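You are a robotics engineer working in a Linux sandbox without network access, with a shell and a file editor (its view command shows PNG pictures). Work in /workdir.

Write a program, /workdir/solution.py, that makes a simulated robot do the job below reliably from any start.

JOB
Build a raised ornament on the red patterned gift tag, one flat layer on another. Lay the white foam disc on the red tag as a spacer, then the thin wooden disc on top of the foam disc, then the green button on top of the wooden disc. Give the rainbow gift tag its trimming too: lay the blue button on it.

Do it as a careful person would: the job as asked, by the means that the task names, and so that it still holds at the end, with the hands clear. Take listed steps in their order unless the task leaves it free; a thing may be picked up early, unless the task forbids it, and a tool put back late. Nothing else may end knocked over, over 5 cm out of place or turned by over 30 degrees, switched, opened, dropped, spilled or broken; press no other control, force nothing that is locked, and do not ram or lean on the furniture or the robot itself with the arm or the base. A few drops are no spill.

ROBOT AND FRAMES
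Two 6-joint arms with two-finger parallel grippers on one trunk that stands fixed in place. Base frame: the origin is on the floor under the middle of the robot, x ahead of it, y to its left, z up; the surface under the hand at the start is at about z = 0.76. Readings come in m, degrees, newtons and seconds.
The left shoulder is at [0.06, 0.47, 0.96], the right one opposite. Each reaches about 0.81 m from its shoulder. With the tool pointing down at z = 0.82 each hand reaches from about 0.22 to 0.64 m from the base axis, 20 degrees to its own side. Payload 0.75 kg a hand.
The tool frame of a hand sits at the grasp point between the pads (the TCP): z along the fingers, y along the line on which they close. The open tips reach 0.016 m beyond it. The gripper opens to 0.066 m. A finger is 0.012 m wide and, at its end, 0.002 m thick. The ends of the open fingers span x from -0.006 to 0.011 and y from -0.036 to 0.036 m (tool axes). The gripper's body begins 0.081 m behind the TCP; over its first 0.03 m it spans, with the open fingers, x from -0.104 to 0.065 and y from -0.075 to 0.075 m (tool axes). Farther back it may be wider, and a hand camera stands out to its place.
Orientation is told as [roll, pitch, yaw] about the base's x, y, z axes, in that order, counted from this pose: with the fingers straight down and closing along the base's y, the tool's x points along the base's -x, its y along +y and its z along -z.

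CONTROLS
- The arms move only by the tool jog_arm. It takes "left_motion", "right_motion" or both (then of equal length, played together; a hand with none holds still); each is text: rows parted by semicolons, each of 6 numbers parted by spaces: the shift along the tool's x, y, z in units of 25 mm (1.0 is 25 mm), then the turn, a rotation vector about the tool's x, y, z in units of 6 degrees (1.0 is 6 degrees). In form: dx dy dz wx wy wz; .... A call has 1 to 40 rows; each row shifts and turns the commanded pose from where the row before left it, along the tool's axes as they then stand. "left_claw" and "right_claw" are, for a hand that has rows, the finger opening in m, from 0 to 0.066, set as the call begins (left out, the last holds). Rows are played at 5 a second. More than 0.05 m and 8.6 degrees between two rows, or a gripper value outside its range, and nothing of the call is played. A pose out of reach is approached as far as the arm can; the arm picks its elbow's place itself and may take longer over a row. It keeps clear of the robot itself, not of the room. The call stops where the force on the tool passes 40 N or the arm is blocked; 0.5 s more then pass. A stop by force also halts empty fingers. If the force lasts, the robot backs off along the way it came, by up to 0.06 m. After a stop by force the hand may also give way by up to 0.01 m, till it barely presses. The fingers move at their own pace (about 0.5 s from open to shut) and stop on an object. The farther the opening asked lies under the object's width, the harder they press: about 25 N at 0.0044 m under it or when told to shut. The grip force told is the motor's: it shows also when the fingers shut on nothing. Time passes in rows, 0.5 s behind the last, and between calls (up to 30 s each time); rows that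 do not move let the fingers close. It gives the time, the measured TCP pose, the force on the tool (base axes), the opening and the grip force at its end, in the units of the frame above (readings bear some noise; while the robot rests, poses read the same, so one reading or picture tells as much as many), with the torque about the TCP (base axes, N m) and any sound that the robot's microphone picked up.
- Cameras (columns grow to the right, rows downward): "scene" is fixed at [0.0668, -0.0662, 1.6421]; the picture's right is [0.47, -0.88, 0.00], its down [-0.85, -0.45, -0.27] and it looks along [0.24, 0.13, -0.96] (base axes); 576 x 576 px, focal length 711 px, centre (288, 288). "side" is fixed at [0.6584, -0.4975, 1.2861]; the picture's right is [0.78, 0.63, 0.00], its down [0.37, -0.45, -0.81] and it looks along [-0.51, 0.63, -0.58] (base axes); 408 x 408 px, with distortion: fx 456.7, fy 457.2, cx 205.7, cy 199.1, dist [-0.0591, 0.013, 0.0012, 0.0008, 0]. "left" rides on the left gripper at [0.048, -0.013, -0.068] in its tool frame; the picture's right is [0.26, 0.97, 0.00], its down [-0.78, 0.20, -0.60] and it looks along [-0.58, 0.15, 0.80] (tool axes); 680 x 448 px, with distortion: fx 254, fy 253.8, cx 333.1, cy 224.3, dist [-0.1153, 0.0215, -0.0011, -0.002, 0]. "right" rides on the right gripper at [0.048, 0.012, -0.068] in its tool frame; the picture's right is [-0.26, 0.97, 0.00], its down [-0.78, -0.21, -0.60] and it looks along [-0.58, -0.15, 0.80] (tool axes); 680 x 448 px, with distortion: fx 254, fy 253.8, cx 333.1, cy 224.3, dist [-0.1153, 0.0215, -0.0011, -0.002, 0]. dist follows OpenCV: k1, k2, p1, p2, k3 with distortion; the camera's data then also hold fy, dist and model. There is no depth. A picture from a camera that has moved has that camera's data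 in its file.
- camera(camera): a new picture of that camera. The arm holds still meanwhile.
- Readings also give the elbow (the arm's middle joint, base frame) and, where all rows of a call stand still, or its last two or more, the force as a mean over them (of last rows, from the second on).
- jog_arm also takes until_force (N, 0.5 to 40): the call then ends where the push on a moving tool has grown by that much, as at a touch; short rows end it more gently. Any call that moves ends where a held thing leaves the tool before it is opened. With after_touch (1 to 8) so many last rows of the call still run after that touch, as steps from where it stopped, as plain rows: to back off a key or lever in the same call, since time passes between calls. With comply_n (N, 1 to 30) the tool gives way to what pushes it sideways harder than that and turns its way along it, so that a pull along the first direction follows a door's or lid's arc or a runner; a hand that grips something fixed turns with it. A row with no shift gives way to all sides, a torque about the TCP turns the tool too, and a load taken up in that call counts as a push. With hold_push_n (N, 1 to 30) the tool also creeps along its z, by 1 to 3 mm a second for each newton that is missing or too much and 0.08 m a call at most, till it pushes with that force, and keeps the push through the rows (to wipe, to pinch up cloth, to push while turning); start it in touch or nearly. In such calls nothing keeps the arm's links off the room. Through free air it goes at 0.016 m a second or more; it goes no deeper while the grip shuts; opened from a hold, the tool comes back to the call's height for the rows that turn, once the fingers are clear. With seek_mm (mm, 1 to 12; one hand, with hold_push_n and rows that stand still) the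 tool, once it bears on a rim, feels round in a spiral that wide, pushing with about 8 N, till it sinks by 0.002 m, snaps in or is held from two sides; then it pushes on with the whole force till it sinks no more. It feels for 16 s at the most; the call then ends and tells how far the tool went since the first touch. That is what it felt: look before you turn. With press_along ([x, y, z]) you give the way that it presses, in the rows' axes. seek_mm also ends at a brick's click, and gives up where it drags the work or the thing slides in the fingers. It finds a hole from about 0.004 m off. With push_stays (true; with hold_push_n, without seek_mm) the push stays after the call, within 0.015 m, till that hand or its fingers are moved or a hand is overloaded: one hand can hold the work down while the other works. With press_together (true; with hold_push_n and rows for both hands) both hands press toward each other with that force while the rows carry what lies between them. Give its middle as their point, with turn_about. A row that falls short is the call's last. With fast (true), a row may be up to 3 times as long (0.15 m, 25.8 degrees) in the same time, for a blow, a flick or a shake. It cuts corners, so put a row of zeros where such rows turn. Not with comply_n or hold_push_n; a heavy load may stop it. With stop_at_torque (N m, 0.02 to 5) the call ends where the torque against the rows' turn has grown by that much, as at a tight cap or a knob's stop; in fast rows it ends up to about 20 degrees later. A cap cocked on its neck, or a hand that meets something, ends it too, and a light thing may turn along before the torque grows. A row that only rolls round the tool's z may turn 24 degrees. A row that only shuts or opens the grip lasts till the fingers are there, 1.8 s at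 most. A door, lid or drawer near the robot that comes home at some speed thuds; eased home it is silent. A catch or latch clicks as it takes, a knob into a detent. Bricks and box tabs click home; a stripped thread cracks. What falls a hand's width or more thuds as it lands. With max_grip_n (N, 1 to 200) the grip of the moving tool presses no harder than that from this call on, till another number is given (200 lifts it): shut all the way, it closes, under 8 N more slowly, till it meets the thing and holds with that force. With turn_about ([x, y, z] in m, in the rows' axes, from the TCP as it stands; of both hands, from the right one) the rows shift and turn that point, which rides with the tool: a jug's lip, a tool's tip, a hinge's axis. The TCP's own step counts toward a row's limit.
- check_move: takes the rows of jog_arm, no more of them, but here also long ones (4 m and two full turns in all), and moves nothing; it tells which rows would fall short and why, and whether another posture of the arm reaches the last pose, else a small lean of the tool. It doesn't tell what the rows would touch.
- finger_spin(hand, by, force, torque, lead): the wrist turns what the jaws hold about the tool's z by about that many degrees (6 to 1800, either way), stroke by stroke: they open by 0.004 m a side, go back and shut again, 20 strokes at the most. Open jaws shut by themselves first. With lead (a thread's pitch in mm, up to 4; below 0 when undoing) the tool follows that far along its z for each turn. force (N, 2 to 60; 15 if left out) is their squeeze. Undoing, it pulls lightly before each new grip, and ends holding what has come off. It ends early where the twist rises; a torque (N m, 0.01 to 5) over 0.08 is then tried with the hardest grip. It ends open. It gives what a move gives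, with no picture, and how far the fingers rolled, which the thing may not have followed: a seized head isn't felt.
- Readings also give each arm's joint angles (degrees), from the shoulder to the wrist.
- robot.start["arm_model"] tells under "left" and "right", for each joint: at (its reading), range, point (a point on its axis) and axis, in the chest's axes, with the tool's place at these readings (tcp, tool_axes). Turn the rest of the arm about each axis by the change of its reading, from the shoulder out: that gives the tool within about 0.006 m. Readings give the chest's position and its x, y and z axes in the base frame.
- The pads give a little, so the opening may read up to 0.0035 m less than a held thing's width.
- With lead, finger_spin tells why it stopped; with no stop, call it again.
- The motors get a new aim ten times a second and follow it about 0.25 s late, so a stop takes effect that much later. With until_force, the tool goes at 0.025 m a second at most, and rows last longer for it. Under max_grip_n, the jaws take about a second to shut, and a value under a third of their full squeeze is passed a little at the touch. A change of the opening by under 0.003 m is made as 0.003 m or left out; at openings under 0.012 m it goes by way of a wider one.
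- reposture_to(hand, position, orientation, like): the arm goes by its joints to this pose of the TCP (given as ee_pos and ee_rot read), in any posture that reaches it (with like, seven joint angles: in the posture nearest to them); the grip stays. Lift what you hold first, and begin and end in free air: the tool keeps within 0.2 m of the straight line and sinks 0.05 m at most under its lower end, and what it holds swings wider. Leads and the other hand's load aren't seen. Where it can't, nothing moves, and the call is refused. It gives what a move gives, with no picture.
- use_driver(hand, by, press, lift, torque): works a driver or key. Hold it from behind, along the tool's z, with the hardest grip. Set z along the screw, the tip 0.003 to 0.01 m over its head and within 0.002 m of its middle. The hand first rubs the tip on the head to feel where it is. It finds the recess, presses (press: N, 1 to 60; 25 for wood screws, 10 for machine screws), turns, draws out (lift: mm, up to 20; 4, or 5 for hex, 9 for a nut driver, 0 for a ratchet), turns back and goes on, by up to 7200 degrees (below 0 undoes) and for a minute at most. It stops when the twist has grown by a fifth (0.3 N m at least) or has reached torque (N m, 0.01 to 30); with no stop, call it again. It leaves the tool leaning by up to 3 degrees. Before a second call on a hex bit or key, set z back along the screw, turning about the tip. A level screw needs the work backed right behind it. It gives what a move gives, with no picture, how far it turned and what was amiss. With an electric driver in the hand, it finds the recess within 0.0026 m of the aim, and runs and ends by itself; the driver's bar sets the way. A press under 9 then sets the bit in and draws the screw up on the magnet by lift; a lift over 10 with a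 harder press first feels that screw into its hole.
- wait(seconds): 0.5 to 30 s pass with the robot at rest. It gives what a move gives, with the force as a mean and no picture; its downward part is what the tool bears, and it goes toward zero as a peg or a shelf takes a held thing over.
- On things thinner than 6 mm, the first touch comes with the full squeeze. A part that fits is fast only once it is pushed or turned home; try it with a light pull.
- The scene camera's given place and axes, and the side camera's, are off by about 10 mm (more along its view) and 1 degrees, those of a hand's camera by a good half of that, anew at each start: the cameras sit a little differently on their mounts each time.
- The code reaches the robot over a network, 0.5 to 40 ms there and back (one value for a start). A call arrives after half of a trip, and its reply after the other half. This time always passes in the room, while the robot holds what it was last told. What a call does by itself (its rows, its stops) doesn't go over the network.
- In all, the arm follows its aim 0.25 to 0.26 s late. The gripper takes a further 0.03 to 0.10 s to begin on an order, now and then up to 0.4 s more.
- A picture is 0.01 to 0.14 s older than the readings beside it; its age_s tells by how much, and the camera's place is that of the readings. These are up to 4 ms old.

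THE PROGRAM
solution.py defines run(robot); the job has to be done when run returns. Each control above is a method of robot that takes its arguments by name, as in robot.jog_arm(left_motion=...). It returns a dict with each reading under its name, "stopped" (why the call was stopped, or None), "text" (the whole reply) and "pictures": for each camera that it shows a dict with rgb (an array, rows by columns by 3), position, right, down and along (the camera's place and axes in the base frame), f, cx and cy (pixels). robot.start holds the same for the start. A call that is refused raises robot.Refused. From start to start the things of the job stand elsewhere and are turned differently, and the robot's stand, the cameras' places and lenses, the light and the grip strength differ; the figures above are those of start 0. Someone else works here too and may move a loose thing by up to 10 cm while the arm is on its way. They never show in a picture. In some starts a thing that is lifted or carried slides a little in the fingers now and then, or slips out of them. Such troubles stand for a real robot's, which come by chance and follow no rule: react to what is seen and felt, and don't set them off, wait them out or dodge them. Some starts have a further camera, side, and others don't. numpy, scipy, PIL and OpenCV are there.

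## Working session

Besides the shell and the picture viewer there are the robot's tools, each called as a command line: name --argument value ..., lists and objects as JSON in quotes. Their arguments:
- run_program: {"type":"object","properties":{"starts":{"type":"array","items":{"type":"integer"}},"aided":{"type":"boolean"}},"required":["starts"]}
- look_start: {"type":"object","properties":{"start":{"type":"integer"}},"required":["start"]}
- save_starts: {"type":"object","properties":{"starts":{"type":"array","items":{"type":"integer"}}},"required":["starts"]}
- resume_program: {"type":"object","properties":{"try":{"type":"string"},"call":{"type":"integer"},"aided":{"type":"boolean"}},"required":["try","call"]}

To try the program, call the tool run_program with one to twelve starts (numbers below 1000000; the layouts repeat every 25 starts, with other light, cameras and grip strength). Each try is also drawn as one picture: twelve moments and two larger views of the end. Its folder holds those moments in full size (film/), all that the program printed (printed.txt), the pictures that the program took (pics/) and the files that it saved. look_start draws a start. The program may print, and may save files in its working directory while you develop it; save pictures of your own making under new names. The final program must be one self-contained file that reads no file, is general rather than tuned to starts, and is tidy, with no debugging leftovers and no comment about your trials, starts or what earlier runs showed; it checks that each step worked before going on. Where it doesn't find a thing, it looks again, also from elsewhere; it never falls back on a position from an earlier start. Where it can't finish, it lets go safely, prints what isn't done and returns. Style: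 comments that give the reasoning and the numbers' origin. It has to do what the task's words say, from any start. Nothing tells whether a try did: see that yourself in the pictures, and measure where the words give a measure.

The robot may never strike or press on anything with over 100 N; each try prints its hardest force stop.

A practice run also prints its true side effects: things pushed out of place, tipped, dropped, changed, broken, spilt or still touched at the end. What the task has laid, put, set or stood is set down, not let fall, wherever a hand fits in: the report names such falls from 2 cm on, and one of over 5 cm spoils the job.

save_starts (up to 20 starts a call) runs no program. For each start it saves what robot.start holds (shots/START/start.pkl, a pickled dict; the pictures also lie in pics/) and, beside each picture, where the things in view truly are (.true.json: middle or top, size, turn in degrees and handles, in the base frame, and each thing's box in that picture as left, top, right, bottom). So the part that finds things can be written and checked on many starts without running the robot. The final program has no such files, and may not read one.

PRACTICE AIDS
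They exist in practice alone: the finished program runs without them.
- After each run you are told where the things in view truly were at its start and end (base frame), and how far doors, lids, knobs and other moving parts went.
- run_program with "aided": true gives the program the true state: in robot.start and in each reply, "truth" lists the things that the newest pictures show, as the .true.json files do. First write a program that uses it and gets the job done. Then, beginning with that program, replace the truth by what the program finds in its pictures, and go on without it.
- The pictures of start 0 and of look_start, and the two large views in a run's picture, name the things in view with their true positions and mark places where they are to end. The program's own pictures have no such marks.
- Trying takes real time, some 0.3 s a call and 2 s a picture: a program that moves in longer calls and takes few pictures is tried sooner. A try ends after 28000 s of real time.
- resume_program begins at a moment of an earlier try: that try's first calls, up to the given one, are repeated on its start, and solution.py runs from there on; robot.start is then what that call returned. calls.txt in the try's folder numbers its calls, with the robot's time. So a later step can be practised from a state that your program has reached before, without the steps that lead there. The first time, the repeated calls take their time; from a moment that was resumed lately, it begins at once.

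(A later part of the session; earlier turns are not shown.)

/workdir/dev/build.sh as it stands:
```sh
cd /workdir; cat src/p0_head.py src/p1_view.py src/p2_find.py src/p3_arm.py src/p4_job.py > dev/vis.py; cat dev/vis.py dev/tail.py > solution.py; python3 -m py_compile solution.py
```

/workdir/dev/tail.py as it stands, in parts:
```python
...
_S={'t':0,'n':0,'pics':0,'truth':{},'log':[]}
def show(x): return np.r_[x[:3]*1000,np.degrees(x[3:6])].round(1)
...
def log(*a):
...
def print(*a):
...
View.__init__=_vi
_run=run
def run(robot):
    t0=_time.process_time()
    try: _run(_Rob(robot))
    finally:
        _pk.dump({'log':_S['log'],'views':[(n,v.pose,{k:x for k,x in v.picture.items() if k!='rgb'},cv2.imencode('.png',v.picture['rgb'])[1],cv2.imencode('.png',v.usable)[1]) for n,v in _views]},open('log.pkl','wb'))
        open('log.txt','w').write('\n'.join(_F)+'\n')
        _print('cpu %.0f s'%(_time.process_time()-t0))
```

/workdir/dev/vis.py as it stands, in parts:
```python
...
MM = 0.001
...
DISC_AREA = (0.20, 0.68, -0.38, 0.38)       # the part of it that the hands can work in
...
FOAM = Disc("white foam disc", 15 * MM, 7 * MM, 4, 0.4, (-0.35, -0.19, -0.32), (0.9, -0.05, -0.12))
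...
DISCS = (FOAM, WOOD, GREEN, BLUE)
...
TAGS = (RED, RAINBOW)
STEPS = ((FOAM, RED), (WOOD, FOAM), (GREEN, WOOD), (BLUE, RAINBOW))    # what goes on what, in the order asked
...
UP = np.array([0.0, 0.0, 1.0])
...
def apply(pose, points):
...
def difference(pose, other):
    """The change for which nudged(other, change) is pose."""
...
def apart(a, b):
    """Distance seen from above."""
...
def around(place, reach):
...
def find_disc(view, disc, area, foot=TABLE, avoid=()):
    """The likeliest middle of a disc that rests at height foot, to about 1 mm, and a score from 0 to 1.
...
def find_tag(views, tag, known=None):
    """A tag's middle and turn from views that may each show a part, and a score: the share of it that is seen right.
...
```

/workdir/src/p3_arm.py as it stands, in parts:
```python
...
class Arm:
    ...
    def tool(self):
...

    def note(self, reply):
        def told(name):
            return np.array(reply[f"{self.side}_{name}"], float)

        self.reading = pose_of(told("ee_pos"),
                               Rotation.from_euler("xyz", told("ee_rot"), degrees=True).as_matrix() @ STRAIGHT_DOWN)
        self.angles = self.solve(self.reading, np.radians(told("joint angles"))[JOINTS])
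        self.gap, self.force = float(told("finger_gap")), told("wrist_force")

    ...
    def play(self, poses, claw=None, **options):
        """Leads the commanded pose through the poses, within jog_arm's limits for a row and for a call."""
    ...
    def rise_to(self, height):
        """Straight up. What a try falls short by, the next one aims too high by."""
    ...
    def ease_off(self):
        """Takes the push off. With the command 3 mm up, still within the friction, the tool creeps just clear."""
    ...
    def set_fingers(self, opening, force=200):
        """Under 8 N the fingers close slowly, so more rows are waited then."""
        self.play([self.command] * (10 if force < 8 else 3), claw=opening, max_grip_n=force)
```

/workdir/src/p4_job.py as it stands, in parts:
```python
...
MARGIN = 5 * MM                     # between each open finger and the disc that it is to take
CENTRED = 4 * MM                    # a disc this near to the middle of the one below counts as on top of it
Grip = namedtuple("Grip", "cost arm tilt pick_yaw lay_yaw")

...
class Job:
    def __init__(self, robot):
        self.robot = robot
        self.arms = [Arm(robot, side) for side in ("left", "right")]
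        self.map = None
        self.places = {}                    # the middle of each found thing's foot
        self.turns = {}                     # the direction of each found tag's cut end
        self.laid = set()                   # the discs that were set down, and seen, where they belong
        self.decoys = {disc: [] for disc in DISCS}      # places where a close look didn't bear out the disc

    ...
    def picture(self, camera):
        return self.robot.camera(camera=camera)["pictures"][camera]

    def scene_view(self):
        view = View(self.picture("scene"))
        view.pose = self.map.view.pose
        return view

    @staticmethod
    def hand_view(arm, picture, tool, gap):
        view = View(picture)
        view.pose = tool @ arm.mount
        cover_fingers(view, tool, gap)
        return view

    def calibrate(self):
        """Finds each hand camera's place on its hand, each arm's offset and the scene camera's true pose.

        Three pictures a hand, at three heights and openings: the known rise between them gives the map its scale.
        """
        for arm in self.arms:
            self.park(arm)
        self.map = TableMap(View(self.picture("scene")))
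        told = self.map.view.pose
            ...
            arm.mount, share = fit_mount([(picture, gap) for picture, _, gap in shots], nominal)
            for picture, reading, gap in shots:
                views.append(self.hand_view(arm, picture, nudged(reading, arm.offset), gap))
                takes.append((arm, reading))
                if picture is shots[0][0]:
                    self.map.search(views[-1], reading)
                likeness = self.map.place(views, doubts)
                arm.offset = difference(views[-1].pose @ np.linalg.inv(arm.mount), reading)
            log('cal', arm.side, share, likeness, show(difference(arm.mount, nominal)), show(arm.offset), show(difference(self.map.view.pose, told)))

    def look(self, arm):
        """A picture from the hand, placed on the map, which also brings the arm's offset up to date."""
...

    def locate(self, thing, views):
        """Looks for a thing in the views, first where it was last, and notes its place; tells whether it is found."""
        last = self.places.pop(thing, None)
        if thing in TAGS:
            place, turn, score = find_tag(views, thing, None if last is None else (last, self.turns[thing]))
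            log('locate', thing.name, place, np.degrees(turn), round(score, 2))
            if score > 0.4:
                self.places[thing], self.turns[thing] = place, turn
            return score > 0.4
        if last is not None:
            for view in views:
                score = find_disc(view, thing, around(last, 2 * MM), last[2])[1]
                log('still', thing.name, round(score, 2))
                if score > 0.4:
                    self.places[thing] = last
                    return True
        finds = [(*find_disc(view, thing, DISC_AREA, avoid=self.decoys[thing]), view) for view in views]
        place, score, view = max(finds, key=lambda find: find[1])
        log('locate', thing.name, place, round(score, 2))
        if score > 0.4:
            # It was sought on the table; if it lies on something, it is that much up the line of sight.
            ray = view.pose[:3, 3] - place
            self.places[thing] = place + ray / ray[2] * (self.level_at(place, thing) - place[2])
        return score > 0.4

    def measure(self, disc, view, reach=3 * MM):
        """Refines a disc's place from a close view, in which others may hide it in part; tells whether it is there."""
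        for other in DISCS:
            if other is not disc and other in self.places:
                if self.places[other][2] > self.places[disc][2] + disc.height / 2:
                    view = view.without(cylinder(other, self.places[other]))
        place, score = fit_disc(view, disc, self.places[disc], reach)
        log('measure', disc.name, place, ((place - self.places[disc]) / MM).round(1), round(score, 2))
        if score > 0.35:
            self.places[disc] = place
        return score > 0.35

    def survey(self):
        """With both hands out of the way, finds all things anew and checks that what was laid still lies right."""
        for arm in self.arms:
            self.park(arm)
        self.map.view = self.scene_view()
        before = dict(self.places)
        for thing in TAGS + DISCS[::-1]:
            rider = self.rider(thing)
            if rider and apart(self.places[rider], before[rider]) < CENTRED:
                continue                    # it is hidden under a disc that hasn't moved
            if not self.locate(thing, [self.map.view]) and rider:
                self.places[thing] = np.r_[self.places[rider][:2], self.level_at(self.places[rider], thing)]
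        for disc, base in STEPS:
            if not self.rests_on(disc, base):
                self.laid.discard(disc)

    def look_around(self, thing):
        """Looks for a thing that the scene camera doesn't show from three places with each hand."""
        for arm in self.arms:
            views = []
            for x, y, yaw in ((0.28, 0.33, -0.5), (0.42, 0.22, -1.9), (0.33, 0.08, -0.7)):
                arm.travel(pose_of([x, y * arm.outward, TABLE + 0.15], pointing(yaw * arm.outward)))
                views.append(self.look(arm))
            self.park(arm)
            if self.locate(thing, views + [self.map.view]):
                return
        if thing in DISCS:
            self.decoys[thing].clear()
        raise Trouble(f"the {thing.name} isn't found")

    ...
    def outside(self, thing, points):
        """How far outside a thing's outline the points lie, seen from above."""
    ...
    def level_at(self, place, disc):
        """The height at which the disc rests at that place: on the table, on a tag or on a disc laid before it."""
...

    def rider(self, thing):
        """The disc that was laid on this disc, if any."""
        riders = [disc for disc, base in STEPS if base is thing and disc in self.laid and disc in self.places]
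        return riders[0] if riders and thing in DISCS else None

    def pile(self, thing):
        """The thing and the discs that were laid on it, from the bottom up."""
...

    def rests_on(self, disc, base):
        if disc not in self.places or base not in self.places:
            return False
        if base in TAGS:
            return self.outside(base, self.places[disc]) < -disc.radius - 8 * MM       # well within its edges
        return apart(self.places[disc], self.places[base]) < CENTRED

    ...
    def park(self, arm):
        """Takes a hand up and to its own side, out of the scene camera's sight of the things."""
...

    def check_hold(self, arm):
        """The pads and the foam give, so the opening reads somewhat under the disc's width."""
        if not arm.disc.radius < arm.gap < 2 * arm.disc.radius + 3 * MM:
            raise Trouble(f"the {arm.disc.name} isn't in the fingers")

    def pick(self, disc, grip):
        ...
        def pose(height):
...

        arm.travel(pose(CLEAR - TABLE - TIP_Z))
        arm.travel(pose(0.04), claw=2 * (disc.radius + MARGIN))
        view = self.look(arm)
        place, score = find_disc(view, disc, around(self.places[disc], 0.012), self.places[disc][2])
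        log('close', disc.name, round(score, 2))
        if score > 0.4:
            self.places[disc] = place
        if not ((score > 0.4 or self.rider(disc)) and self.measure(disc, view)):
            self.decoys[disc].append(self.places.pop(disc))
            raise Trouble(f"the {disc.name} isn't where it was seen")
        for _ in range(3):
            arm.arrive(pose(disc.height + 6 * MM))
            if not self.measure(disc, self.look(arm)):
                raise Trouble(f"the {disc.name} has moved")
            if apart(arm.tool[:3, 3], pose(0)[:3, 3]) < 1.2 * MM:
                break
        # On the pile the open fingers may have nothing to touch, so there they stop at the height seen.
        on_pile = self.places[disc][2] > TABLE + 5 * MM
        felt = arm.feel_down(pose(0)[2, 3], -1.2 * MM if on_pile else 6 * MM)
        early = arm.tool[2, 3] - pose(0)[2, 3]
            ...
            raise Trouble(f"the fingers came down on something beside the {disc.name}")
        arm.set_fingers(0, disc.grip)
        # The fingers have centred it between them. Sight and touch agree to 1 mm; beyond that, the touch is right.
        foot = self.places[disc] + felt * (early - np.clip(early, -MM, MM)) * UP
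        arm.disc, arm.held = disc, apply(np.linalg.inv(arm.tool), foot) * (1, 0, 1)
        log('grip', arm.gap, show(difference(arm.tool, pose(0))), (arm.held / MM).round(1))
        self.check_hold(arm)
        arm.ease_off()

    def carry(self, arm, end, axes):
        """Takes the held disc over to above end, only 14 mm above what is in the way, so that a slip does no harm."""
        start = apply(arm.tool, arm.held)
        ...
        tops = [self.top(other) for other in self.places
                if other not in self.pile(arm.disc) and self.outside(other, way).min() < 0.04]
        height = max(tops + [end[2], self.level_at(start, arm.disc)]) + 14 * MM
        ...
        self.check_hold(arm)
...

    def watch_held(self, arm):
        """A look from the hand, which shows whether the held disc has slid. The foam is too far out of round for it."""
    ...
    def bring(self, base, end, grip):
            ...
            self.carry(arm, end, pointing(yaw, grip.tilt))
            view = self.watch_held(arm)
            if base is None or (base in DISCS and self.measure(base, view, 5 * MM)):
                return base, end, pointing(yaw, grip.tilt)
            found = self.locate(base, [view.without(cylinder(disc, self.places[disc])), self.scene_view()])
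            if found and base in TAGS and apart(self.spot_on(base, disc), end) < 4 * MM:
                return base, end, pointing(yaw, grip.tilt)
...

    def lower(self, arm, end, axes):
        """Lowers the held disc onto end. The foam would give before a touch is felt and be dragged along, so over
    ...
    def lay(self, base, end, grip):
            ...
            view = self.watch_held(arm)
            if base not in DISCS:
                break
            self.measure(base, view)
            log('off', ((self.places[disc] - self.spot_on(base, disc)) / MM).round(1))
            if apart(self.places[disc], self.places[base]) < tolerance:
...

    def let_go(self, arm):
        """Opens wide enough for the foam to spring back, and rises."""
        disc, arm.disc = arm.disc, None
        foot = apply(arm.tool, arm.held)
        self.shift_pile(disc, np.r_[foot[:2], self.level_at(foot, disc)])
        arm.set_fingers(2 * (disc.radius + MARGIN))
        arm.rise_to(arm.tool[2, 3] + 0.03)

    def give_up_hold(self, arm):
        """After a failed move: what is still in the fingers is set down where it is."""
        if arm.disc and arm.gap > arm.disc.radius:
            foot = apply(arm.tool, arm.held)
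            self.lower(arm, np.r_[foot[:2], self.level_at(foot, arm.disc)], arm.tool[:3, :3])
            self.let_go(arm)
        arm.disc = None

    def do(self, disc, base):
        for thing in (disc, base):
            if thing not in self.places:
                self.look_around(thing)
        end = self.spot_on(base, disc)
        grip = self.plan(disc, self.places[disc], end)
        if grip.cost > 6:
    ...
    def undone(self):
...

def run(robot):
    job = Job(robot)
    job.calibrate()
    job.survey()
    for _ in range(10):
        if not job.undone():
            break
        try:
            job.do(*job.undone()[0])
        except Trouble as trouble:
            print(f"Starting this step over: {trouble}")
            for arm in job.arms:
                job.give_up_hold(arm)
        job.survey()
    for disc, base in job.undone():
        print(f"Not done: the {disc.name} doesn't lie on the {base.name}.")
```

View /workdir/pics/m.png

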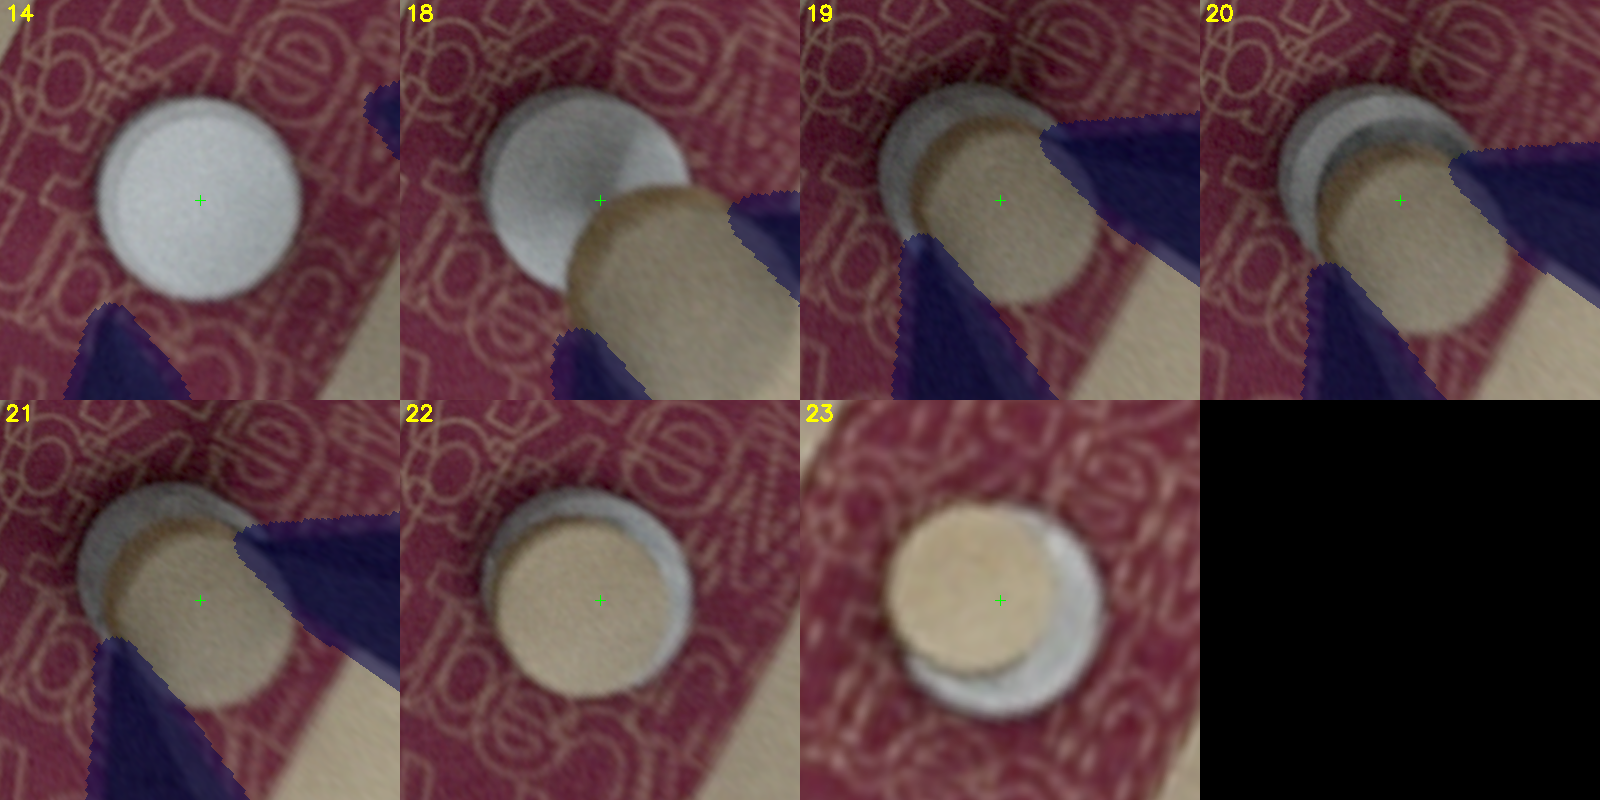

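```bash
cd /workdir; python3 - <<'E'
p='src/p4_job.py'; s=open(p).read()

# ---- piles by geometry
a=s.index('    def rider(self'); b=s.index('    def rests_on(self')
s=s[:a]+'''    def riders(self, thing):
        """The discs that lie on a thing, directly or not."""
        return [disc for disc in DISCS if disc in self.places and thing in self.places
                and self.places[disc][2] > self.places[thing][2] + thing.height / 2
                and self.outside(thing, self.places[disc]) < 0]

    def shift_pile(self, disc, place):
        shift = place - self.places[disc]
        for member in [disc] + self.riders(disc):
            self.places[member] = self.places[member] + shift

'''+s[b:]
s=s.replace("if other not in self.pile(arm.disc) and","if other not in [arm.disc] + self.riders(arm.disc) and")
s=s.replace("(score > 0.4 or self.rider(disc))","(score > 0.4 or self.riders(disc))")

a=s.index('    def survey(self'); b=s.index('    def look_around')
s=s[:a]+'''    def survey(self):
        """With both hands out of the way, finds all things anew and checks that what was laid still lies right."""
        for arm in self.arms:
            self.park(arm)
        view = self.scene_view()
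        for tag in TAGS:
            riders, before = self.riders(tag), (self.places.get(tag), self.turns.get(tag))
            if self.locate(tag, [view]):
                for disc in riders:         # what lay on it is expected to have come along
                    turn = Rotation.from_rotvec((self.turns[tag] - before[1]) * UP)
                    self.places[disc] = self.places[tag] + turn.apply(self.places[disc] - before[0])
        riders, before = {disc: self.riders(disc) for disc in DISCS}, dict(self.places)
        for disc in DISCS[::-1]:
            found = [rider for rider in riders[disc] if rider in self.places]
            shift = self.places[found[0]] - before[found[0]] if found else None
            if found and np.hypot(*shift[:2]) < 6 * MM:
                self.places[disc] = before[disc] + shift * (1, 1, 0)        # it is hidden, and can't be checked
            elif not self.locate(disc, [view], 0.6 if found else 0.4) and found:
                self.places[disc] = before[disc] + shift * (1, 1, 0)
        for disc in DISCS:
            if disc in self.places:
                self.settle(disc, view)
        for disc, base in STEPS:
            if not self.rests_on(disc, base):
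                self.laid.discard(disc)
        self.map.view = self.bare(view)

'''+s[b:]

a=s.index('    def locate(self'); b=s.index('    def measure')
s=s[:a]+'''    def locate(self, thing, views, least=0.4):
        """Looks for a thing in the views, first where it was last, and notes its place; tells whether it is found."""
        last = self.places.pop(thing, None)
        if thing in TAGS:
            place, turn, score = find_tag(views, thing, None if last is None else (last, self.turns[thing]))
            log('locate', thing.name, place, np.degrees(turn), round(score, 2))
            if score > 0.3:
                self.places[thing], self.turns[thing] = place, turn
            return score > 0.3
        if last is not None:
            for view in views:
                place, score = find_disc(view, thing, around(last, 5 * MM), last[2])
                log('still', thing.name, place, round(score, 2))
                if score > 0.4:
                    self.places[thing] = last if apart(place, last) < 3 * MM else place     # a close look was better
                    return True
        finds = [(*find_disc(view, thing, DISC_AREA, avoid=self.decoys[thing]), view) for view in views]
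        place, score, view = max(finds, key=lambda find: find[1])
        log('locate', thing.name, place, round(score, 2))
        if score > least:
            self.places[thing] = place
            self.settle(thing, view)
        return score > least

    def settle(self, disc, view):
        """Moves a disc's place along the view's line of sight to the height of what it lies on."""
        ray = view.pose[:3, 3] - self.places[disc]
        self.places[disc] = self.places[disc] + ray / ray[2] * (self.level_at(self.places[disc], disc) - self.places[disc][2])

'''+s[b:]

s=s.replace('''    def calibrate(self):''','''    def bare(self, view):
        """The view without the discs: they stand out of the table's plane, and would mislead its placing."""
        return view

    def calibrate(self):''')
s=s.replace("self.locate(thing, views + [self.map.view])","self.locate(thing, views + [self.scene_view()])")

s=s.replace('''    def check_hold(self, arm):
        """The pads and the foam give, so the opening reads somewhat under the disc's width."""
        if not arm.disc.radius < arm.gap < 2 * arm.disc.radius + 3 * MM:
''','''    @staticmethod
    def check_hold(arm):
        if not arm.holds():
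''')
s=s.replace('''        arm.set_fingers(0, disc.grip)
        # The fingers have centred it between them. Sight and touch agree to 1 mm; beyond that, the touch is right.
        foot = self.places[disc] + felt * (early - np.clip(early, -MM, MM)) * UP
        arm.disc, arm.held = disc, apply(np.linalg.inv(arm.tool), foot) * (1, 0, 1)
''','''        log('TOUCH', arm.side, arm.reading.tolist(), self.places[disc].tolist(), grip.tilt)
        # Sight and touch agree to 1 mm; beyond that, the touch is right.
        foot = self.places[disc] + felt * (early - np.clip(early, -MM, MM)) * UP
        if disc is FOAM:
            arm.ease_off()                  # its gentle grip couldn't push the fingertips over the table
        arm.set_fingers(0, disc.grip)
        arm.disc, arm.held = disc, apply(np.linalg.inv(arm.tool), foot) * (1, 0, 1)     # the fingers have centred it
''')
s=s.replace('''        self.check_hold(arm)
        arm.ease_off()

''','''        self.check_hold(arm)
        if disc is not FOAM:
            arm.ease_off()

''')
s=s.replace('''            view = self.watch_held(arm)
            if base not in DISCS:
                break
            self.measure(base, view)
''','''            if base not in DISCS:
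                break
            self.watch_held(arm)
''')
a=s.index('    def let_go(self'); b=s.index('    def do(self')
s=s[:a]+'''    def let_go(self, arm):
        """Opens wide enough for the foam to spring back, and rises."""
        disc = arm.disc
        if arm.holds():
            foot = apply(arm.tool, arm.held)
            self.shift_pile(disc, np.r_[foot[:2], self.level_at(foot, disc)])
        arm.disc = None
        arm.set_fingers(2 * (disc.radius + MARGIN))
        arm.rise_to(arm.tool[2, 3] + 0.03)

    def free_hands(self):
        """After a failed move: what is still in the fingers is set down where it is."""
        for arm in self.arms:
            if arm.disc:
                try:
                    if arm.holds():
                        foot = apply(arm.tool, arm.held)
                        self.lower(arm, np.r_[foot[:2], self.level_at(foot, arm.disc)], arm.tool[:3, :3])
                finally:
                    self.let_go(arm)

'''+s[b:]
a=s.index('def run(robot)')
s=s[:a]+'''def run(robot):
    job = Job(robot)
    for left in range(ROUNDS, -1, -1):
        try:
            job.free_hands()
            if not job.calibrated:
                job.calibrate()
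            job.survey()
            if not job.undone() or not left:
                break
            job.do(*job.undone()[0])
        except (Trouble, robot.Refused) as trouble:
            print(f"A move failed: {trouble}.")
    for disc, base in job.undone():
        print(f"Not done: the {disc.name} doesn't lie on the {base.name}.")
'''
s=s.replace('''Grip = namedtuple''','''ROUNDS = 14                         # the four steps, and ten more tries among them
Grip = namedtuple''')
s=s.replace('''        self.map = None
''','''        self.map = None
        self.calibrated = False
''')
s=s.replace('''show(difference(self.map.view.pose, told)))
''','''show(difference(self.map.view.pose, told)))
        self.calibrated = True
''')
s=s.replace("share, likeness, show","round(share, 2), np.round(likeness, 2), show")
open(p,'w').write(s)

p='src/p3_arm.py'; s=open(p).read()
s=s.replace('''    def note(self, reply):''','''    def holds(self):
        """The pads and the foam give, so the opening reads somewhat under the held disc's width."""
        return self.disc.radius < self.gap < 2 * self.disc.radius + MM

    def note(self, reply):''')
s=s.replace('''        """Under 8 N the fingers close slowly, so more rows are waited then."""
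        self.play([self.command] * (10 if force < 8 else 3), claw=opening, max_grip_n=force)
''','''        """Under 8 N the fingers close slowly, so more rows are waited then."""
        self.play([self.command] * (6 if force < 8 else 2), claw=opening, max_grip_n=force)
''')
open(p,'w').write(s)

p='dev/tail.py'; s=open(p).read()
s=s.replace('_run=run','''_looks=[]
_look=Job.look
def _lk(s,arm):
    rec=dict(n=_S['pics']+1,side=arm.side,reading=arm.reading,before=arm.offset,mount=arm.mount,places={k.name:v.copy() for k,v in s.places.items()},turns={k.name:v for k,v in s.turns.items()},disc=arm.disc and arm.disc.name,held=arm.held,gap=arm.gap,scene=s.map.view.pose,mapn=[n for n,v in _views if v.picture is s.map.view.picture][0])
    v=_look(s,arm);rec['after']=arm.offset;_looks.append(rec);return v
Job.look=_lk
_run=run''')
s=s.replace("{'log':_S['log'],","{'log':_S['log'],'looks':_looks,")
open(p,'w').write(s)
E
sh dev/build.sh
```

```text
(no output)
```

run_program --starts '[0,1,2,5,7,14,20,22]' --aided true

```text
start 0: the program ran to its end; ended at 262 s after 170 calls; force stops 0; side effects: none; picture: runs/012_start0/film.png
truly, at the start (base frame, m): spare dauber foam middle [0.439, 0.065, 0.763], turned 106.0 degrees; red gift tag middle [0.298, -0.08, 0.76], turned -168.0 degrees; wooden disc middle [0.374, 0.045, 0.762], turned 102.0 degrees; green button middle [0.443, -0.172, 0.761], turned 140.0 degrees; blue button middle [0.458, 0.105, 0.761], turned 61.0 degrees; rainbow gift tag middle [0.324, 0.184, 0.761], turned -41.0 degrees; gem picker pen middle [0.561, -0.26, 0.765], turned 83.0 degrees; tweezer leg middle [0.571, -0.313, 0.764], turned to -0.0 degrees (shut 0.0, open 5.0); steel tweezers middle [0.562, -0.318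, 0.764], turned 177.0 degrees; glue cap middle [0.665, -0.24, 0.77], turned -90.0 degrees; craft mat middle [0.665, 0.0, 0.761], turned -90.0 degrees; gold glitter word middle [0.72, -0.15, 0.763], turned -90.0 degrees; green blank tag middle [0.555, 0.462, 0.76], turned -96.0 degrees; craft glue bottle middle [0.724, -0.03, 0.774], turned -90.0 degrees; white blank tag middle [0.705, 0.268, 0.76], turned -87.0 degrees; gold gem box lid middle [0.673, -0.375, 0.776], turned to -0.0 degrees (shut 0.0, open 150.0)
truly, at the end (base frame, m): spare dauber foam middle [0.298, -0.083, 0.764], turned 86.0 degrees; red gift tag middle [0.298, -0.08, 0.76], turned -168.0 degrees; wooden disc middle [0.297, -0.083, 0.769], turned 88.0 degrees; green button middle [0.297, -0.082, 0.773], turned 163.0 degrees; blue button middle [0.321, 0.186, 0.764], turned 57.0 degrees; rainbow gift tag middle [0.324, 0.184, 0.761], turned -41.0 degrees; green blank tag middle [0.555, 0.462, 0.76], turned -96.0 degrees; blue blank tag middle [0.56, 0.538, 0.76], turned -85.0 degrees; steel tweezers middle [0.562, -0.318, 0.764], turned 177.0 degrees; gem picker pen middle [0.561, -0.26, 0.765], turned 83.0 degrees; gold gem box lid middle [0.673, -0.375, 0.776], turned to -0.0 degrees (shut 0.0, open 150.0); gold gem box middle [0.675, -0.375, 0.768], turned -104.0 degrees; embossing folder lid middle [0.589, -0.704, 0.798], turned to -0.0 degrees (shut 0.0, open 115.0); press bed middle [0.59, -0.705, 0.791], slid to 0.0 (shut 0.0, open 0.21); brown blank tag middle [0.708, 0.418, 0.76], turned -88.0 degrees; cream blank tag middle [0.7, 0.342, 0.76], turned -94.0 degrees
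truly, parts that move: tweezer leg turns from 0 (shut) to 5 (open) degrees: -0 at the start, -0 to -0 on the way, -0 at the end; gold gem box lid turns from 0 (shut) to 150 (open) degrees: -0 at the start, -0 to -0 on the way, -0 at the end; heat tool switch slides from 0 (shut) to 10 (open) mm: -0 at the start, -0 to -0 on the way, -0 at the end; embossing folder lid turns from 0 (shut) to 115 (open) degrees: -0 at the start, -0 to -0 on the way, -0 at the end; press bed slides from 0 (shut) to 210 (open) mm: 0 at the start, 0 to 0 on the way, 0 at the end; silver gem box lid turns from 0 (shut) to 150 (open) degrees: -0 at the start, -0 to -0 on the way, -0 at the end
cpu 36 s

start 1: the program ran to its end; ended at 237 s after 152 calls; force stops 0; side effects: none; picture: runs/012_start1/film.png
truly, at the start (base frame, m): spare dauber foam middle [0.347, -0.129, 0.763], turned 45.0 degrees; red gift tag middle [0.388, -0.039, 0.76], turned -75.0 degrees; wooden disc middle [0.454, 0.029, 0.762], turned -105.0 degrees; green button middle [0.374, -0.167, 0.761], turned -53.0 degrees; blue button middle [0.408, 0.135, 0.761], turned 120.0 degrees; rainbow gift tag middle [0.307, 0.16, 0.761], turned -170.0 degrees; gem picker pen middle [0.561, -0.31, 0.765], turned 83.0 degrees; tweezer leg middle [0.571, -0.363, 0.764], turned to -0.0 degrees (shut 0.0, open 5.0); craft mat middle [0.665, -0.05, 0.761], turned -90.0 degrees; glue cap middle [0.665, -0.29, 0.77], turned -90.0 degrees; craft glue bottle middle [0.724, -0.08, 0.774], turned -90.0 degrees; gold glitter word middle [0.72, -0.2, 0.763], turned -90.0 degrees; gold gem box lid middle [0.673, -0.425, 0.776], turned to -0.0 degrees (shut 0.0, open 150.0); triangular gem tray middle [0.735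, -0.343, 0.764], turned -78.0 degrees; green blank tag middle [0.555, 0.412, 0.76], turned -96.0 degrees; gold gem box middle [0.675, -0.425, 0.768], turned -104.0 degrees
truly, at the end (base frame, m): spare dauber foam middle [0.387, -0.041, 0.764], turned 44.0 degrees; red gift tag middle [0.388, -0.039, 0.76], turned -75.0 degrees; wooden disc middle [0.385, -0.04, 0.769], turned -114.0 degrees; green button middle [0.382, -0.041, 0.773], turned -44.0 degrees; blue button middle [0.306, 0.159, 0.764], turned 112.0 degrees; rainbow gift tag middle [0.307, 0.16, 0.761], turned -170.0 degrees; green blank tag middle [0.555, 0.412, 0.76], turned -96.0 degrees; blue blank tag middle [0.56, 0.488, 0.76], turned -85.0 degrees; steel tweezers middle [0.562, -0.368, 0.764], turned 177.0 degrees; tweezer leg middle [0.571, -0.363, 0.764], turned to -0.0 degrees (shut 0.0, open 5.0); gem picker pen middle [0.561, -0.31, 0.765], turned 83.0 degrees; gold gem box lid middle [0.673, -0.425, 0.776], turned to -0.0 degrees (shut 0.0, open 150.0); gold gem box middle [0.675, -0.425, 0.768], turned -104.0 degrees; embossing heat tool middle [0.559, 0.687, 0.787], turned -82.0 degrees; pink ink pad lid middle [0.685, 0.46, 0.774], turned -86.0 degrees; pink ink pad middle [0.685, 0.46, 0.767], turned -86.0 degrees
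truly, parts that move: tweezer leg turns from 0 (shut) to 5 (open) degrees: -0 at the start, -0 to -0 on the way, -0 at the end; gold gem box lid turns from 0 (shut) to 150 (open) degrees: -0 at the start, -0 to -0 on the way, -0 at the end; heat tool switch slides from 0 (shut) to 10 (open) mm: -0 at the start, -0 to -0 on the way, -0 at the end; silver gem box lid turns from 0 (shut) to 150 (open) degrees: -0 at the start, -0 to -0 on the way, -0 at the end
cpu 36 s

start 2: the program ran to its end; ended at 236 s after 146 calls; force stops 0; side effects: none; picture: runs/012_start2/film.png
truly, at the start (base frame, m): spare dauber foam middle [0.415, -0.086, 0.763], turned -138.0 degrees; red gift tag middle [0.383, 0.026, 0.76], turned 15.0 degrees; wooden disc middle [0.504, 0.07, 0.762], turned -114.0 degrees; green button middle [0.466, -0.135, 0.761], turned -114.0 degrees; blue button middle [0.488, 0.133, 0.761], turned 62.0 degrees; rainbow gift tag middle [0.333, 0.198, 0.761], turned 127.0 degrees; gem picker pen middle [0.611, -0.26, 0.765], turned 83.0 degrees; tweezer leg middle [0.621, -0.313, 0.764], turned to -0.0 degrees (shut 0.0, open 5.0); steel tweezers middle [0.612, -0.318, 0.764], turned 177.0 degrees; glue cap middle [0.715, -0.24, 0.77], turned -90.0 degrees; green blank tag middle [0.605, 0.462, 0.76], turned -96.0 degrees; craft mat middle [0.715, 0.0, 0.761], turned -90.0 degrees; white blank tag middle [0.755, 0.268, 0.76], turned -87.0 degrees; cream blank tag middle [0.75, 0.342, 0.76], turned -94.0 degrees; gold glitter word middle [0.77, -0.15, 0.763], turned -90.0 degrees; clear mounting tape middle [0.776, 0.199, 0.765], turned -90.0 degrees
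truly, at the end (base frame, m): spare dauber foam middle [0.384, 0.023, 0.764], turned -129.0 degrees; red gift tag middle [0.383, 0.026, 0.76], turned 15.0 degrees; wooden disc middle [0.384, 0.023, 0.769], turned -127.0 degrees; green button middle [0.383, 0.022, 0.773], turned -101.0 degrees; blue button middle [0.329, 0.198, 0.764], turned 56.0 degrees; rainbow gift tag middle [0.333, 0.198, 0.761], turned 127.0 degrees; green blank tag middle [0.605, 0.462, 0.76], turned -96.0 degrees; blue blank tag middle [0.61, 0.538, 0.76], turned -85.0 degrees; steel tweezers middle [0.612, -0.318, 0.764], turned 177.0 degrees; tweezer leg middle [0.621, -0.313, 0.764], turned to -0.0 degrees (shut 0.0, open 5.0); gem picker pen middle [0.611, -0.26, 0.765], turned 83.0 degrees; gold gem box lid middle [0.723, -0.375, 0.776], turned to -0.0 degrees (shut 0.0, open 150.0); gold gem box middle [0.725, -0.375, 0.768], turned -104.0 degrees; embossing folder lid middle [0.639, -0.704, 0.798], turned to -0.0 degrees (shut 0.0, open 115.0); press bed middle [0.64, -0.705, 0.791], slid to 0.0 (shut 0.0, open 0.21); pink ink pad lid middle [0.735, 0.51, 0.774], turned -86.0 degrees
truly, parts that move: tweezer leg turns from 0 (shut) to 5 (open) degrees: -0 at the start, -0 to -0 on the way, -0 at the end; gold gem box lid turns from 0 (shut) to 150 (open) degrees: -0 at the start, -0 to -0 on the way, -0 at the end; embossing folder lid turns from 0 (shut) to 115 (open) degrees: -0 at the start, -0 to -0 on the way, -0 at the end; press bed slides from 0 (shut) to 210 (open) mm: 0 at the start, 0 to 0 on the way, 0 at the end
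cpu 34 s

start 5: the program ran to its end; ended at 618 s after 302 calls; force stops 0; side effects: none; picture: runs/012_start5/film.png
truly, at the start (base frame, m): spare dauber foam middle [0.449, -0.116, 0.763], turned -129.0 degrees; red gift tag middle [0.356, -0.099, 0.76], turned -152.0 degrees; wooden disc middle [0.437, 0.051, 0.762], turned 156.0 degrees; green button middle [0.342, -0.212, 0.761], turned 50.0 degrees; blue button middle [0.42, 0.201, 0.761], turned -9.0 degrees; rainbow gift tag middle [0.31, 0.173, 0.761], turned -48.0 degrees; green blank tag middle [0.555, 0.412, 0.76], turned -96.0 degrees; white blank tag middle [0.705, 0.218, 0.76], turned -87.0 degrees; cream blank tag middle [0.7, 0.292, 0.76], turned -94.0 degrees; clear mounting tape middle [0.726, 0.149, 0.765], turned -90.0 degrees; blue blank tag middle [0.56, 0.488, 0.76], turned -85.0 degrees; brown blank tag middle [0.708, 0.368, 0.76], turned -88.0 degrees; craft mat middle [0.665, -0.05, 0.761], turned -90.0 degrees; gem picker pen middle [0.561, -0.31, 0.765], turned 83.0 degrees; pink ink pad lid middle [0.685, 0.46, 0.774], turned -86.0 degrees; pink ink pad middle [0.685, 0.46, 0.767], turned -86.0 degrees
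truly, at the end (base frame, m): spare dauber foam middle [0.354, -0.097, 0.764], turned -120.0 degrees; red gift tag middle [0.356, -0.099, 0.76], turned -152.0 degrees; wooden disc middle [0.351, -0.101, 0.769], turned 151.0 degrees; green button middle [0.342, -0.212, 0.761], turned 50.0 degrees; blue button middle [0.42, 0.201, 0.761], turned -9.0 degrees; rainbow gift tag middle [0.31, 0.173, 0.761], turned -48.0 degrees; green blank tag middle [0.555, 0.412, 0.76], turned -96.0 degrees; steel tweezers middle [0.562, -0.368, 0.764], turned 177.0 degrees; tweezer leg middle [0.571, -0.363, 0.764], turned to -0.0 degrees (shut 0.0, open 5.0); gem picker pen middle [0.561, -0.31, 0.765], turned 83.0 degrees; gold gem box lid middle [0.673, -0.425, 0.776], turned to -0.0 degrees (shut 0.0, open 150.0); gold gem box middle [0.675, -0.425, 0.768], turned -104.0 degrees; pink ink pad lid middle [0.685, 0.46, 0.774], turned -86.0 degrees; pink ink pad middle [0.685, 0.46, 0.767], turned -86.0 degrees; glue cap middle [0.665, -0.29, 0.77], turned -90.0 degrees; brown blank tag middle [0.708, 0.368, 0.76], turned -88.0 degrees
truly, parts that move: tweezer leg turns from 0 (shut) to 5 (open) degrees: -0 at the start, -0 to -0 on the way, -0 at the end; silver gem box lid turns from 0 (shut) to 150 (open) degrees: -0 at the start, -0 to -0 on the way, -0 at the end; gold gem box lid turns from 0 (shut) to 150 (open) degrees: -0 at the start, -0 to -0 on the way, -0 at the end
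228.0 A move failed: the white foam disc isn't found.
266.8 A move failed: the white foam disc isn't found.
306.1 A move failed: the white foam disc isn't found.
345.1 A move failed: the white foam disc isn't found.
384.1 A move failed: the white foam disc isn't found.
423.0 A move failed: the white foam disc isn't found.
461.9 A move failed: the white foam disc isn't found.
500.9 A move failed: the white foam disc isn't found.
540.2 A move failed: the white foam disc isn't found.
578.9 A move failed: the white foam disc isn't found.
617.4 A move failed: the white foam disc isn't found.
617.4 Not done: the white foam disc doesn't lie on the red gift tag.
617.4 Not done: the wooden disc doesn't lie on the white foam disc.
617.4 Not done: the green button doesn't lie on the wooden disc.
617.4 Not done: the blue button doesn't lie on the rainbow gift tag.
cpu 100 s

start 7: the program ran to its end; ended at 622 s after 326 calls; force stops 0; side effects: none; picture: runs/012_start7/film.png
truly, at the start (base frame, m): spare dauber foam middle [0.336, -0.043, 0.763], turned 151.0 degrees; red gift tag middle [0.364, -0.166, 0.76], turned 38.0 degrees; wooden disc middle [0.406, -0.073, 0.762], turned 116.0 degrees; green button middle [0.447, -0.198, 0.761], turned 41.0 degrees; blue button middle [0.422, -0.041, 0.761], turned -119.0 degrees; rainbow gift tag middle [0.366, 0.045, 0.761], turned -46.0 degrees; gem picker pen middle [0.562, -0.309, 0.765], turned 83.0 degrees; tweezer leg middle [0.571, -0.363, 0.764], turned to -0.0 degrees (shut 0.0, open 5.0); steel tweezers middle [0.562, -0.367, 0.764], turned 177.0 degrees; glue cap middle [0.665, -0.29, 0.77], turned -90.0 degrees; craft mat middle [0.665, -0.05, 0.761], turned -90.0 degrees; gold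 gem box lid middle [0.673, -0.425, 0.776], turned to -0.0 degrees (shut 0.0, open 150.0); gold gem box middle [0.675, -0.425, 0.768], turned -104.0 degrees; gold glitter word middle [0.72, -0.2, 0.763], turned -90.0 degrees; triangular gem tray middle [0.735, -0.343, 0.764], turned -78.0 degrees; vellum backing middle [0.72, 0.06, 0.762], turned -90.0 degrees
truly, at the end (base frame, m): spare dauber foam middle [0.359, -0.171, 0.764], turned 142.0 degrees; red gift tag middle [0.364, -0.166, 0.76], turned 38.0 degrees; wooden disc middle [0.355, -0.174, 0.769], turned 108.0 degrees; green button middle [0.353, -0.177, 0.773], turned 54.0 degrees; blue button middle [0.422, -0.041, 0.761], turned -119.0 degrees; rainbow gift tag middle [0.366, 0.045, 0.761], turned -46.0 degrees; green blank tag middle [0.555, 0.412, 0.76], turned -96.0 degrees; blue blank tag middle [0.56, 0.488, 0.76], turned -85.0 degrees; steel tweezers middle [0.562, -0.367, 0.764], turned 177.0 degrees; tweezer leg middle [0.571, -0.363, 0.764], turned to -0.0 degrees (shut 0.0, open 5.0); gem picker pen middle [0.562, -0.309, 0.765], turned 83.0 degrees; gold gem box lid middle [0.673, -0.425, 0.776], turned to -0.0 degrees (shut 0.0, open 150.0); gold gem box middle [0.675, -0.425, 0.768], turned -104.0 degrees; pink ink pad lid middle [0.685, 0.46, 0.774], turned -86.0 degrees; pink ink pad middle [0.685, 0.46, 0.767], turned -86.0 degrees; glue cap middle [0.665, -0.29, 0.77], turned -90.0 degrees
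truly, parts that move: tweezer leg turns from 0 (shut) to 5 (open) degrees: -0 at the start, -0 to -0 on the way, -0 at the end; gold gem box lid turns from 0 (shut) to 150 (open) degrees: -0 at the start, -0 to -0 on the way, -0 at the end; silver gem box lid turns from 0 (shut) to 150 (open) degrees: -0 at the start, -0 to -0 on the way, -0 at the end
275.1 A move failed: the white foam disc isn't found.
314.0 A move failed: the white foam disc isn't found.
352.8 A move failed: the white foam disc isn't found.
391.2 A move failed: the white foam disc isn't found.
429.5 A move failed: the white foam disc isn't found.
467.9 A move failed: the white foam disc isn't found.
506.9 A move failed: the white foam disc isn't found.
545.4 A move failed: the white foam disc isn't found.
583.6 A move failed: the white foam disc isn't found.
621.6 A move failed: the white foam disc isn't found.
621.6 Not done: the white foam disc doesn't lie on the red gift tag.
621.6 Not done: the wooden disc doesn't lie on the white foam disc.
621.6 Not done: the green button doesn't lie on the wooden disc.
621.6 Not done: the blue button doesn't lie on the rainbow gift tag.
cpu 101 s

start 14: the program ran to its end; ended at 272 s after 176 calls; force stops 0; side effects: none; picture: runs/012_start14/film.png
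truly, at the start (base frame, m): spare dauber foam middle [0.428, -0.082, 0.763], turned -25.0 degrees; red gift tag middle [0.376, -0.007, 0.76], turned 102.0 degrees; wooden disc middle [0.47, -0.004, 0.762], turned -62.0 degrees; green button middle [0.408, -0.166, 0.761], turned -103.0 degrees; blue button middle [0.477, 0.08, 0.761], turned -161.0 degrees; rainbow gift tag middle [0.404, 0.162, 0.761], turned -107.0 degrees; gem picker pen middle [0.611, -0.31, 0.765], turned 83.0 degrees; tweezer leg middle [0.621, -0.363, 0.764], turned to -0.0 degrees (shut 0.0, open 5.0); glue cap middle [0.715, -0.29, 0.77], turned -90.0 degrees; craft mat middle [0.715, -0.05, 0.761], turned -90.0 degrees; craft glue bottle middle [0.774, -0.08, 0.774], turned -90.0 degrees; gold glitter word middle [0.77, -0.2, 0.763], turned -90.0 degrees
truly, at the end (base frame, m): spare dauber foam middle [0.375, -0.009, 0.764], turned -12.0 degrees; red gift tag middle [0.376, -0.007, 0.76], turned 103.0 degrees; wooden disc middle [0.373, -0.011, 0.769], turned -55.0 degrees; green button middle [0.371, -0.013, 0.773], turned -88.0 degrees; blue button middle [0.401, 0.165, 0.764], turned -159.0 degrees; rainbow gift tag middle [0.404, 0.162, 0.761], turned -107.0 degrees; green blank tag middle [0.605, 0.412, 0.76], turned -96.0 degrees; steel tweezers middle [0.612, -0.368, 0.764], turned 177.0 degrees; tweezer leg middle [0.621, -0.363, 0.764], turned to -0.0 degrees (shut 0.0, open 5.0); gem picker pen middle [0.611, -0.31, 0.765], turned 83.0 degrees; gold gem box lid middle [0.723, -0.425, 0.776], turned to -0.0 degrees (shut 0.0, open 150.0); gold gem box middle [0.725, -0.425, 0.768], turned -104.0 degrees; glue cap middle [0.715, -0.29, 0.77], turned -90.0 degrees
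truly, parts that move: tweezer leg turns from 0 (shut) to 5 (open) degrees: -0 at the start, -0 to -0 on the way, -0 at the end; gold gem box lid turns from 0 (shut) to 150 (open) degrees: -0 at the start, -0 to -0 on the way, -0 at the end
cpu 34 s

start 20: the program ran to its end; ended at 341 s after 213 calls; force stops 0; side effects: none; picture: runs/012_start20/film.png
truly, at the start (base frame, m): spare dauber foam middle [0.463, 0.048, 0.763], turned -166.0 degrees; red gift tag middle [0.337, -0.095, 0.76], turned -148.0 degrees; wooden disc middle [0.465, 0.158, 0.762], turned 21.0 degrees; green button middle [0.435, -0.108, 0.761], turned -97.0 degrees; blue button middle [0.389, 0.166, 0.761], turned -32.0 degrees; rainbow gift tag middle [0.295, 0.124, 0.761], turned 36.0 degrees; gem picker pen middle [0.561, -0.26, 0.765], turned 83.0 degrees; green blank tag middle [0.555, 0.462, 0.76], turned -96.0 degrees; tweezer leg middle [0.571, -0.313, 0.764], turned to -0.0 degrees (shut 0.0, open 5.0); steel tweezers middle [0.562, -0.318, 0.764], turned 177.0 degrees; cream blank tag middle [0.7, 0.342, 0.76], turned -94.0 degrees; white blank tag middle [0.705, 0.268, 0.76], turned -87.0 degrees; glue cap middle [0.665, -0.24, 0.77], turned -90.0 degrees; blue blank tag middle [0.56, 0.538, 0.76], turned -85.0 degrees; craft mat middle [0.665, 0.0, 0.761], turned -90.0 degrees; brown blank tag middle [0.708, 0.418, 0.76], turned -88.0 degrees
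truly, at the end (base frame, m): spare dauber foam middle [0.339, -0.096, 0.764], turned -177.0 degrees; red gift tag middle [0.337, -0.095, 0.76], turned -148.0 degrees; wooden disc middle [0.338, -0.098, 0.769], turned -6.0 degrees; green button middle [0.337, -0.1, 0.773], turned -86.0 degrees; blue button middle [0.294, 0.127, 0.764], turned -44.0 degrees; rainbow gift tag middle [0.295, 0.124, 0.761], turned 36.0 degrees; green blank tag middle [0.555, 0.462, 0.76], turned -96.0 degrees; blue blank tag middle [0.56, 0.538, 0.76], turned -85.0 degrees; steel tweezers middle [0.562, -0.318, 0.764], turned 177.0 degrees; tweezer leg middle [0.571, -0.313, 0.764], turned to -0.0 degrees (shut 0.0, open 5.0); gem picker pen middle [0.561, -0.26, 0.765], turned 83.0 degrees; gold gem box lid middle [0.673, -0.375, 0.776], turned to -0.0 degrees (shut 0.0, open 150.0); gold gem box middle [0.675, -0.375, 0.768], turned -104.0 degrees; embossing folder lid middle [0.589, -0.704, 0.798], turned to -0.0 degrees (shut 0.0, open 115.0); press bed middle [0.59, -0.705, 0.791], slid to 0.0 (shut 0.0, open 0.21); cream blank tag middle [0.7, 0.342, 0.76], turned -94.0 degrees
truly, parts that move: tweezer leg turns from 0 (shut) to 5 (open) degrees: -0 at the start, -0 to -0 on the way, -0 at the end; gold gem box lid turns from 0 (shut) to 150 (open) degrees: -0 at the start, -0 to -0 on the way, -0 at the end; embossing folder lid turns from 0 (shut) to 115 (open) degrees: -0 at the start, -0 to -0 on the way, -0 at the end; press bed slides from 0 (shut) to 210 (open) mm: 0 at the start, 0 to 0 on the way, 0 at the end; silver gem box lid turns from 0 (shut) to 150 (open) degrees: -0 at the start, -0 to -0 on the way, -0 at the end
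   80 #37 p10 STOPPED stopped in row 4 (left hand): the held thing left the tool; the commanded pose is now the measured one
79.5 A move failed: stopped in row 4 (left hand): the held thing left the tool; the commanded pose is now the measured one.
cpu 42 s

start 22: the program ran to its end; ended at 279 s after 178 calls; force stops 0; side effects: none; picture: runs/012_start22/film.png
truly, at the start (base frame, m): spare dauber foam middle [0.447, -0.126, 0.763], turned -134.0 degrees; red gift tag middle [0.416, -0.043, 0.76], turned -103.0 degrees; wooden disc middle [0.503, 0.049, 0.762], turned -79.0 degrees; green button middle [0.5, -0.073, 0.761], turned -103.0 degrees; blue button middle [0.497, 0.195, 0.761], turned 171.0 degrees; rainbow gift tag middle [0.312, 0.126, 0.761], turned 75.0 degrees; craft mat middle [0.715, 0.0, 0.761], turned -90.0 degrees; green blank tag middle [0.605, 0.462, 0.76], turned -96.0 degrees; white blank tag middle [0.755, 0.268, 0.76], turned -87.0 degrees; clear mounting tape middle [0.776, 0.199, 0.765], turned -90.0 degrees; vellum backing middle [0.77, 0.11, 0.762], turned -90.0 degrees
truly, at the end (base frame, m): spare dauber foam middle [0.417, -0.043, 0.764], turned -121.0 degrees; red gift tag middle [0.416, -0.043, 0.76], turned -103.0 degrees; wooden disc middle [0.418, -0.044, 0.769], turned -91.0 degrees; green button middle [0.417, -0.046, 0.773], turned -95.0 degrees; blue button middle [0.312, 0.126, 0.764], turned 148.0 degrees; rainbow gift tag middle [0.312, 0.126, 0.761], turned 75.0 degrees; steel tweezers middle [0.612, -0.318, 0.764], turned 177.0 degrees; tweezer leg middle [0.621, -0.313, 0.764], turned to -0.0 degrees (shut 0.0, open 5.0); gem picker pen middle [0.611, -0.26, 0.765],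 turned 83.0 degrees; gold gem box lid middle [0.723, -0.375, 0.776], turned to -0.0 degrees (shut 0.0, open 150.0); gold gem box middle [0.725, -0.375, 0.768], turned -104.0 degrees; embossing folder lid middle [0.639, -0.704, 0.798], turned to -0.0 degrees (shut 0.0, open 115.0); press bed middle [0.64, -0.705, 0.791], slid to 0.0 (shut 0.0, open 0.21); glue cap middle [0.715, -0.24, 0.77], turned -90.0 degrees
truly, parts that move: tweezer leg turns from 0 (shut) to 5 (open) degrees: -0 at the start, -0 to -0 on the way, -0 at the end; gold gem box lid turns from 0 (shut) to 150 (open) degrees: -0 at the start, -0 to -0 on the way, -0 at the end; embossing folder lid turns from 0 (shut) to 115 (open) degrees: -0 at the start, -0 to -0 on the way, -0 at the end; press bed slides from 0 (shut) to 210 (open) mm: 0 at the start, 0 to 0 on the way, 0 at the end
cpu 38 s
```

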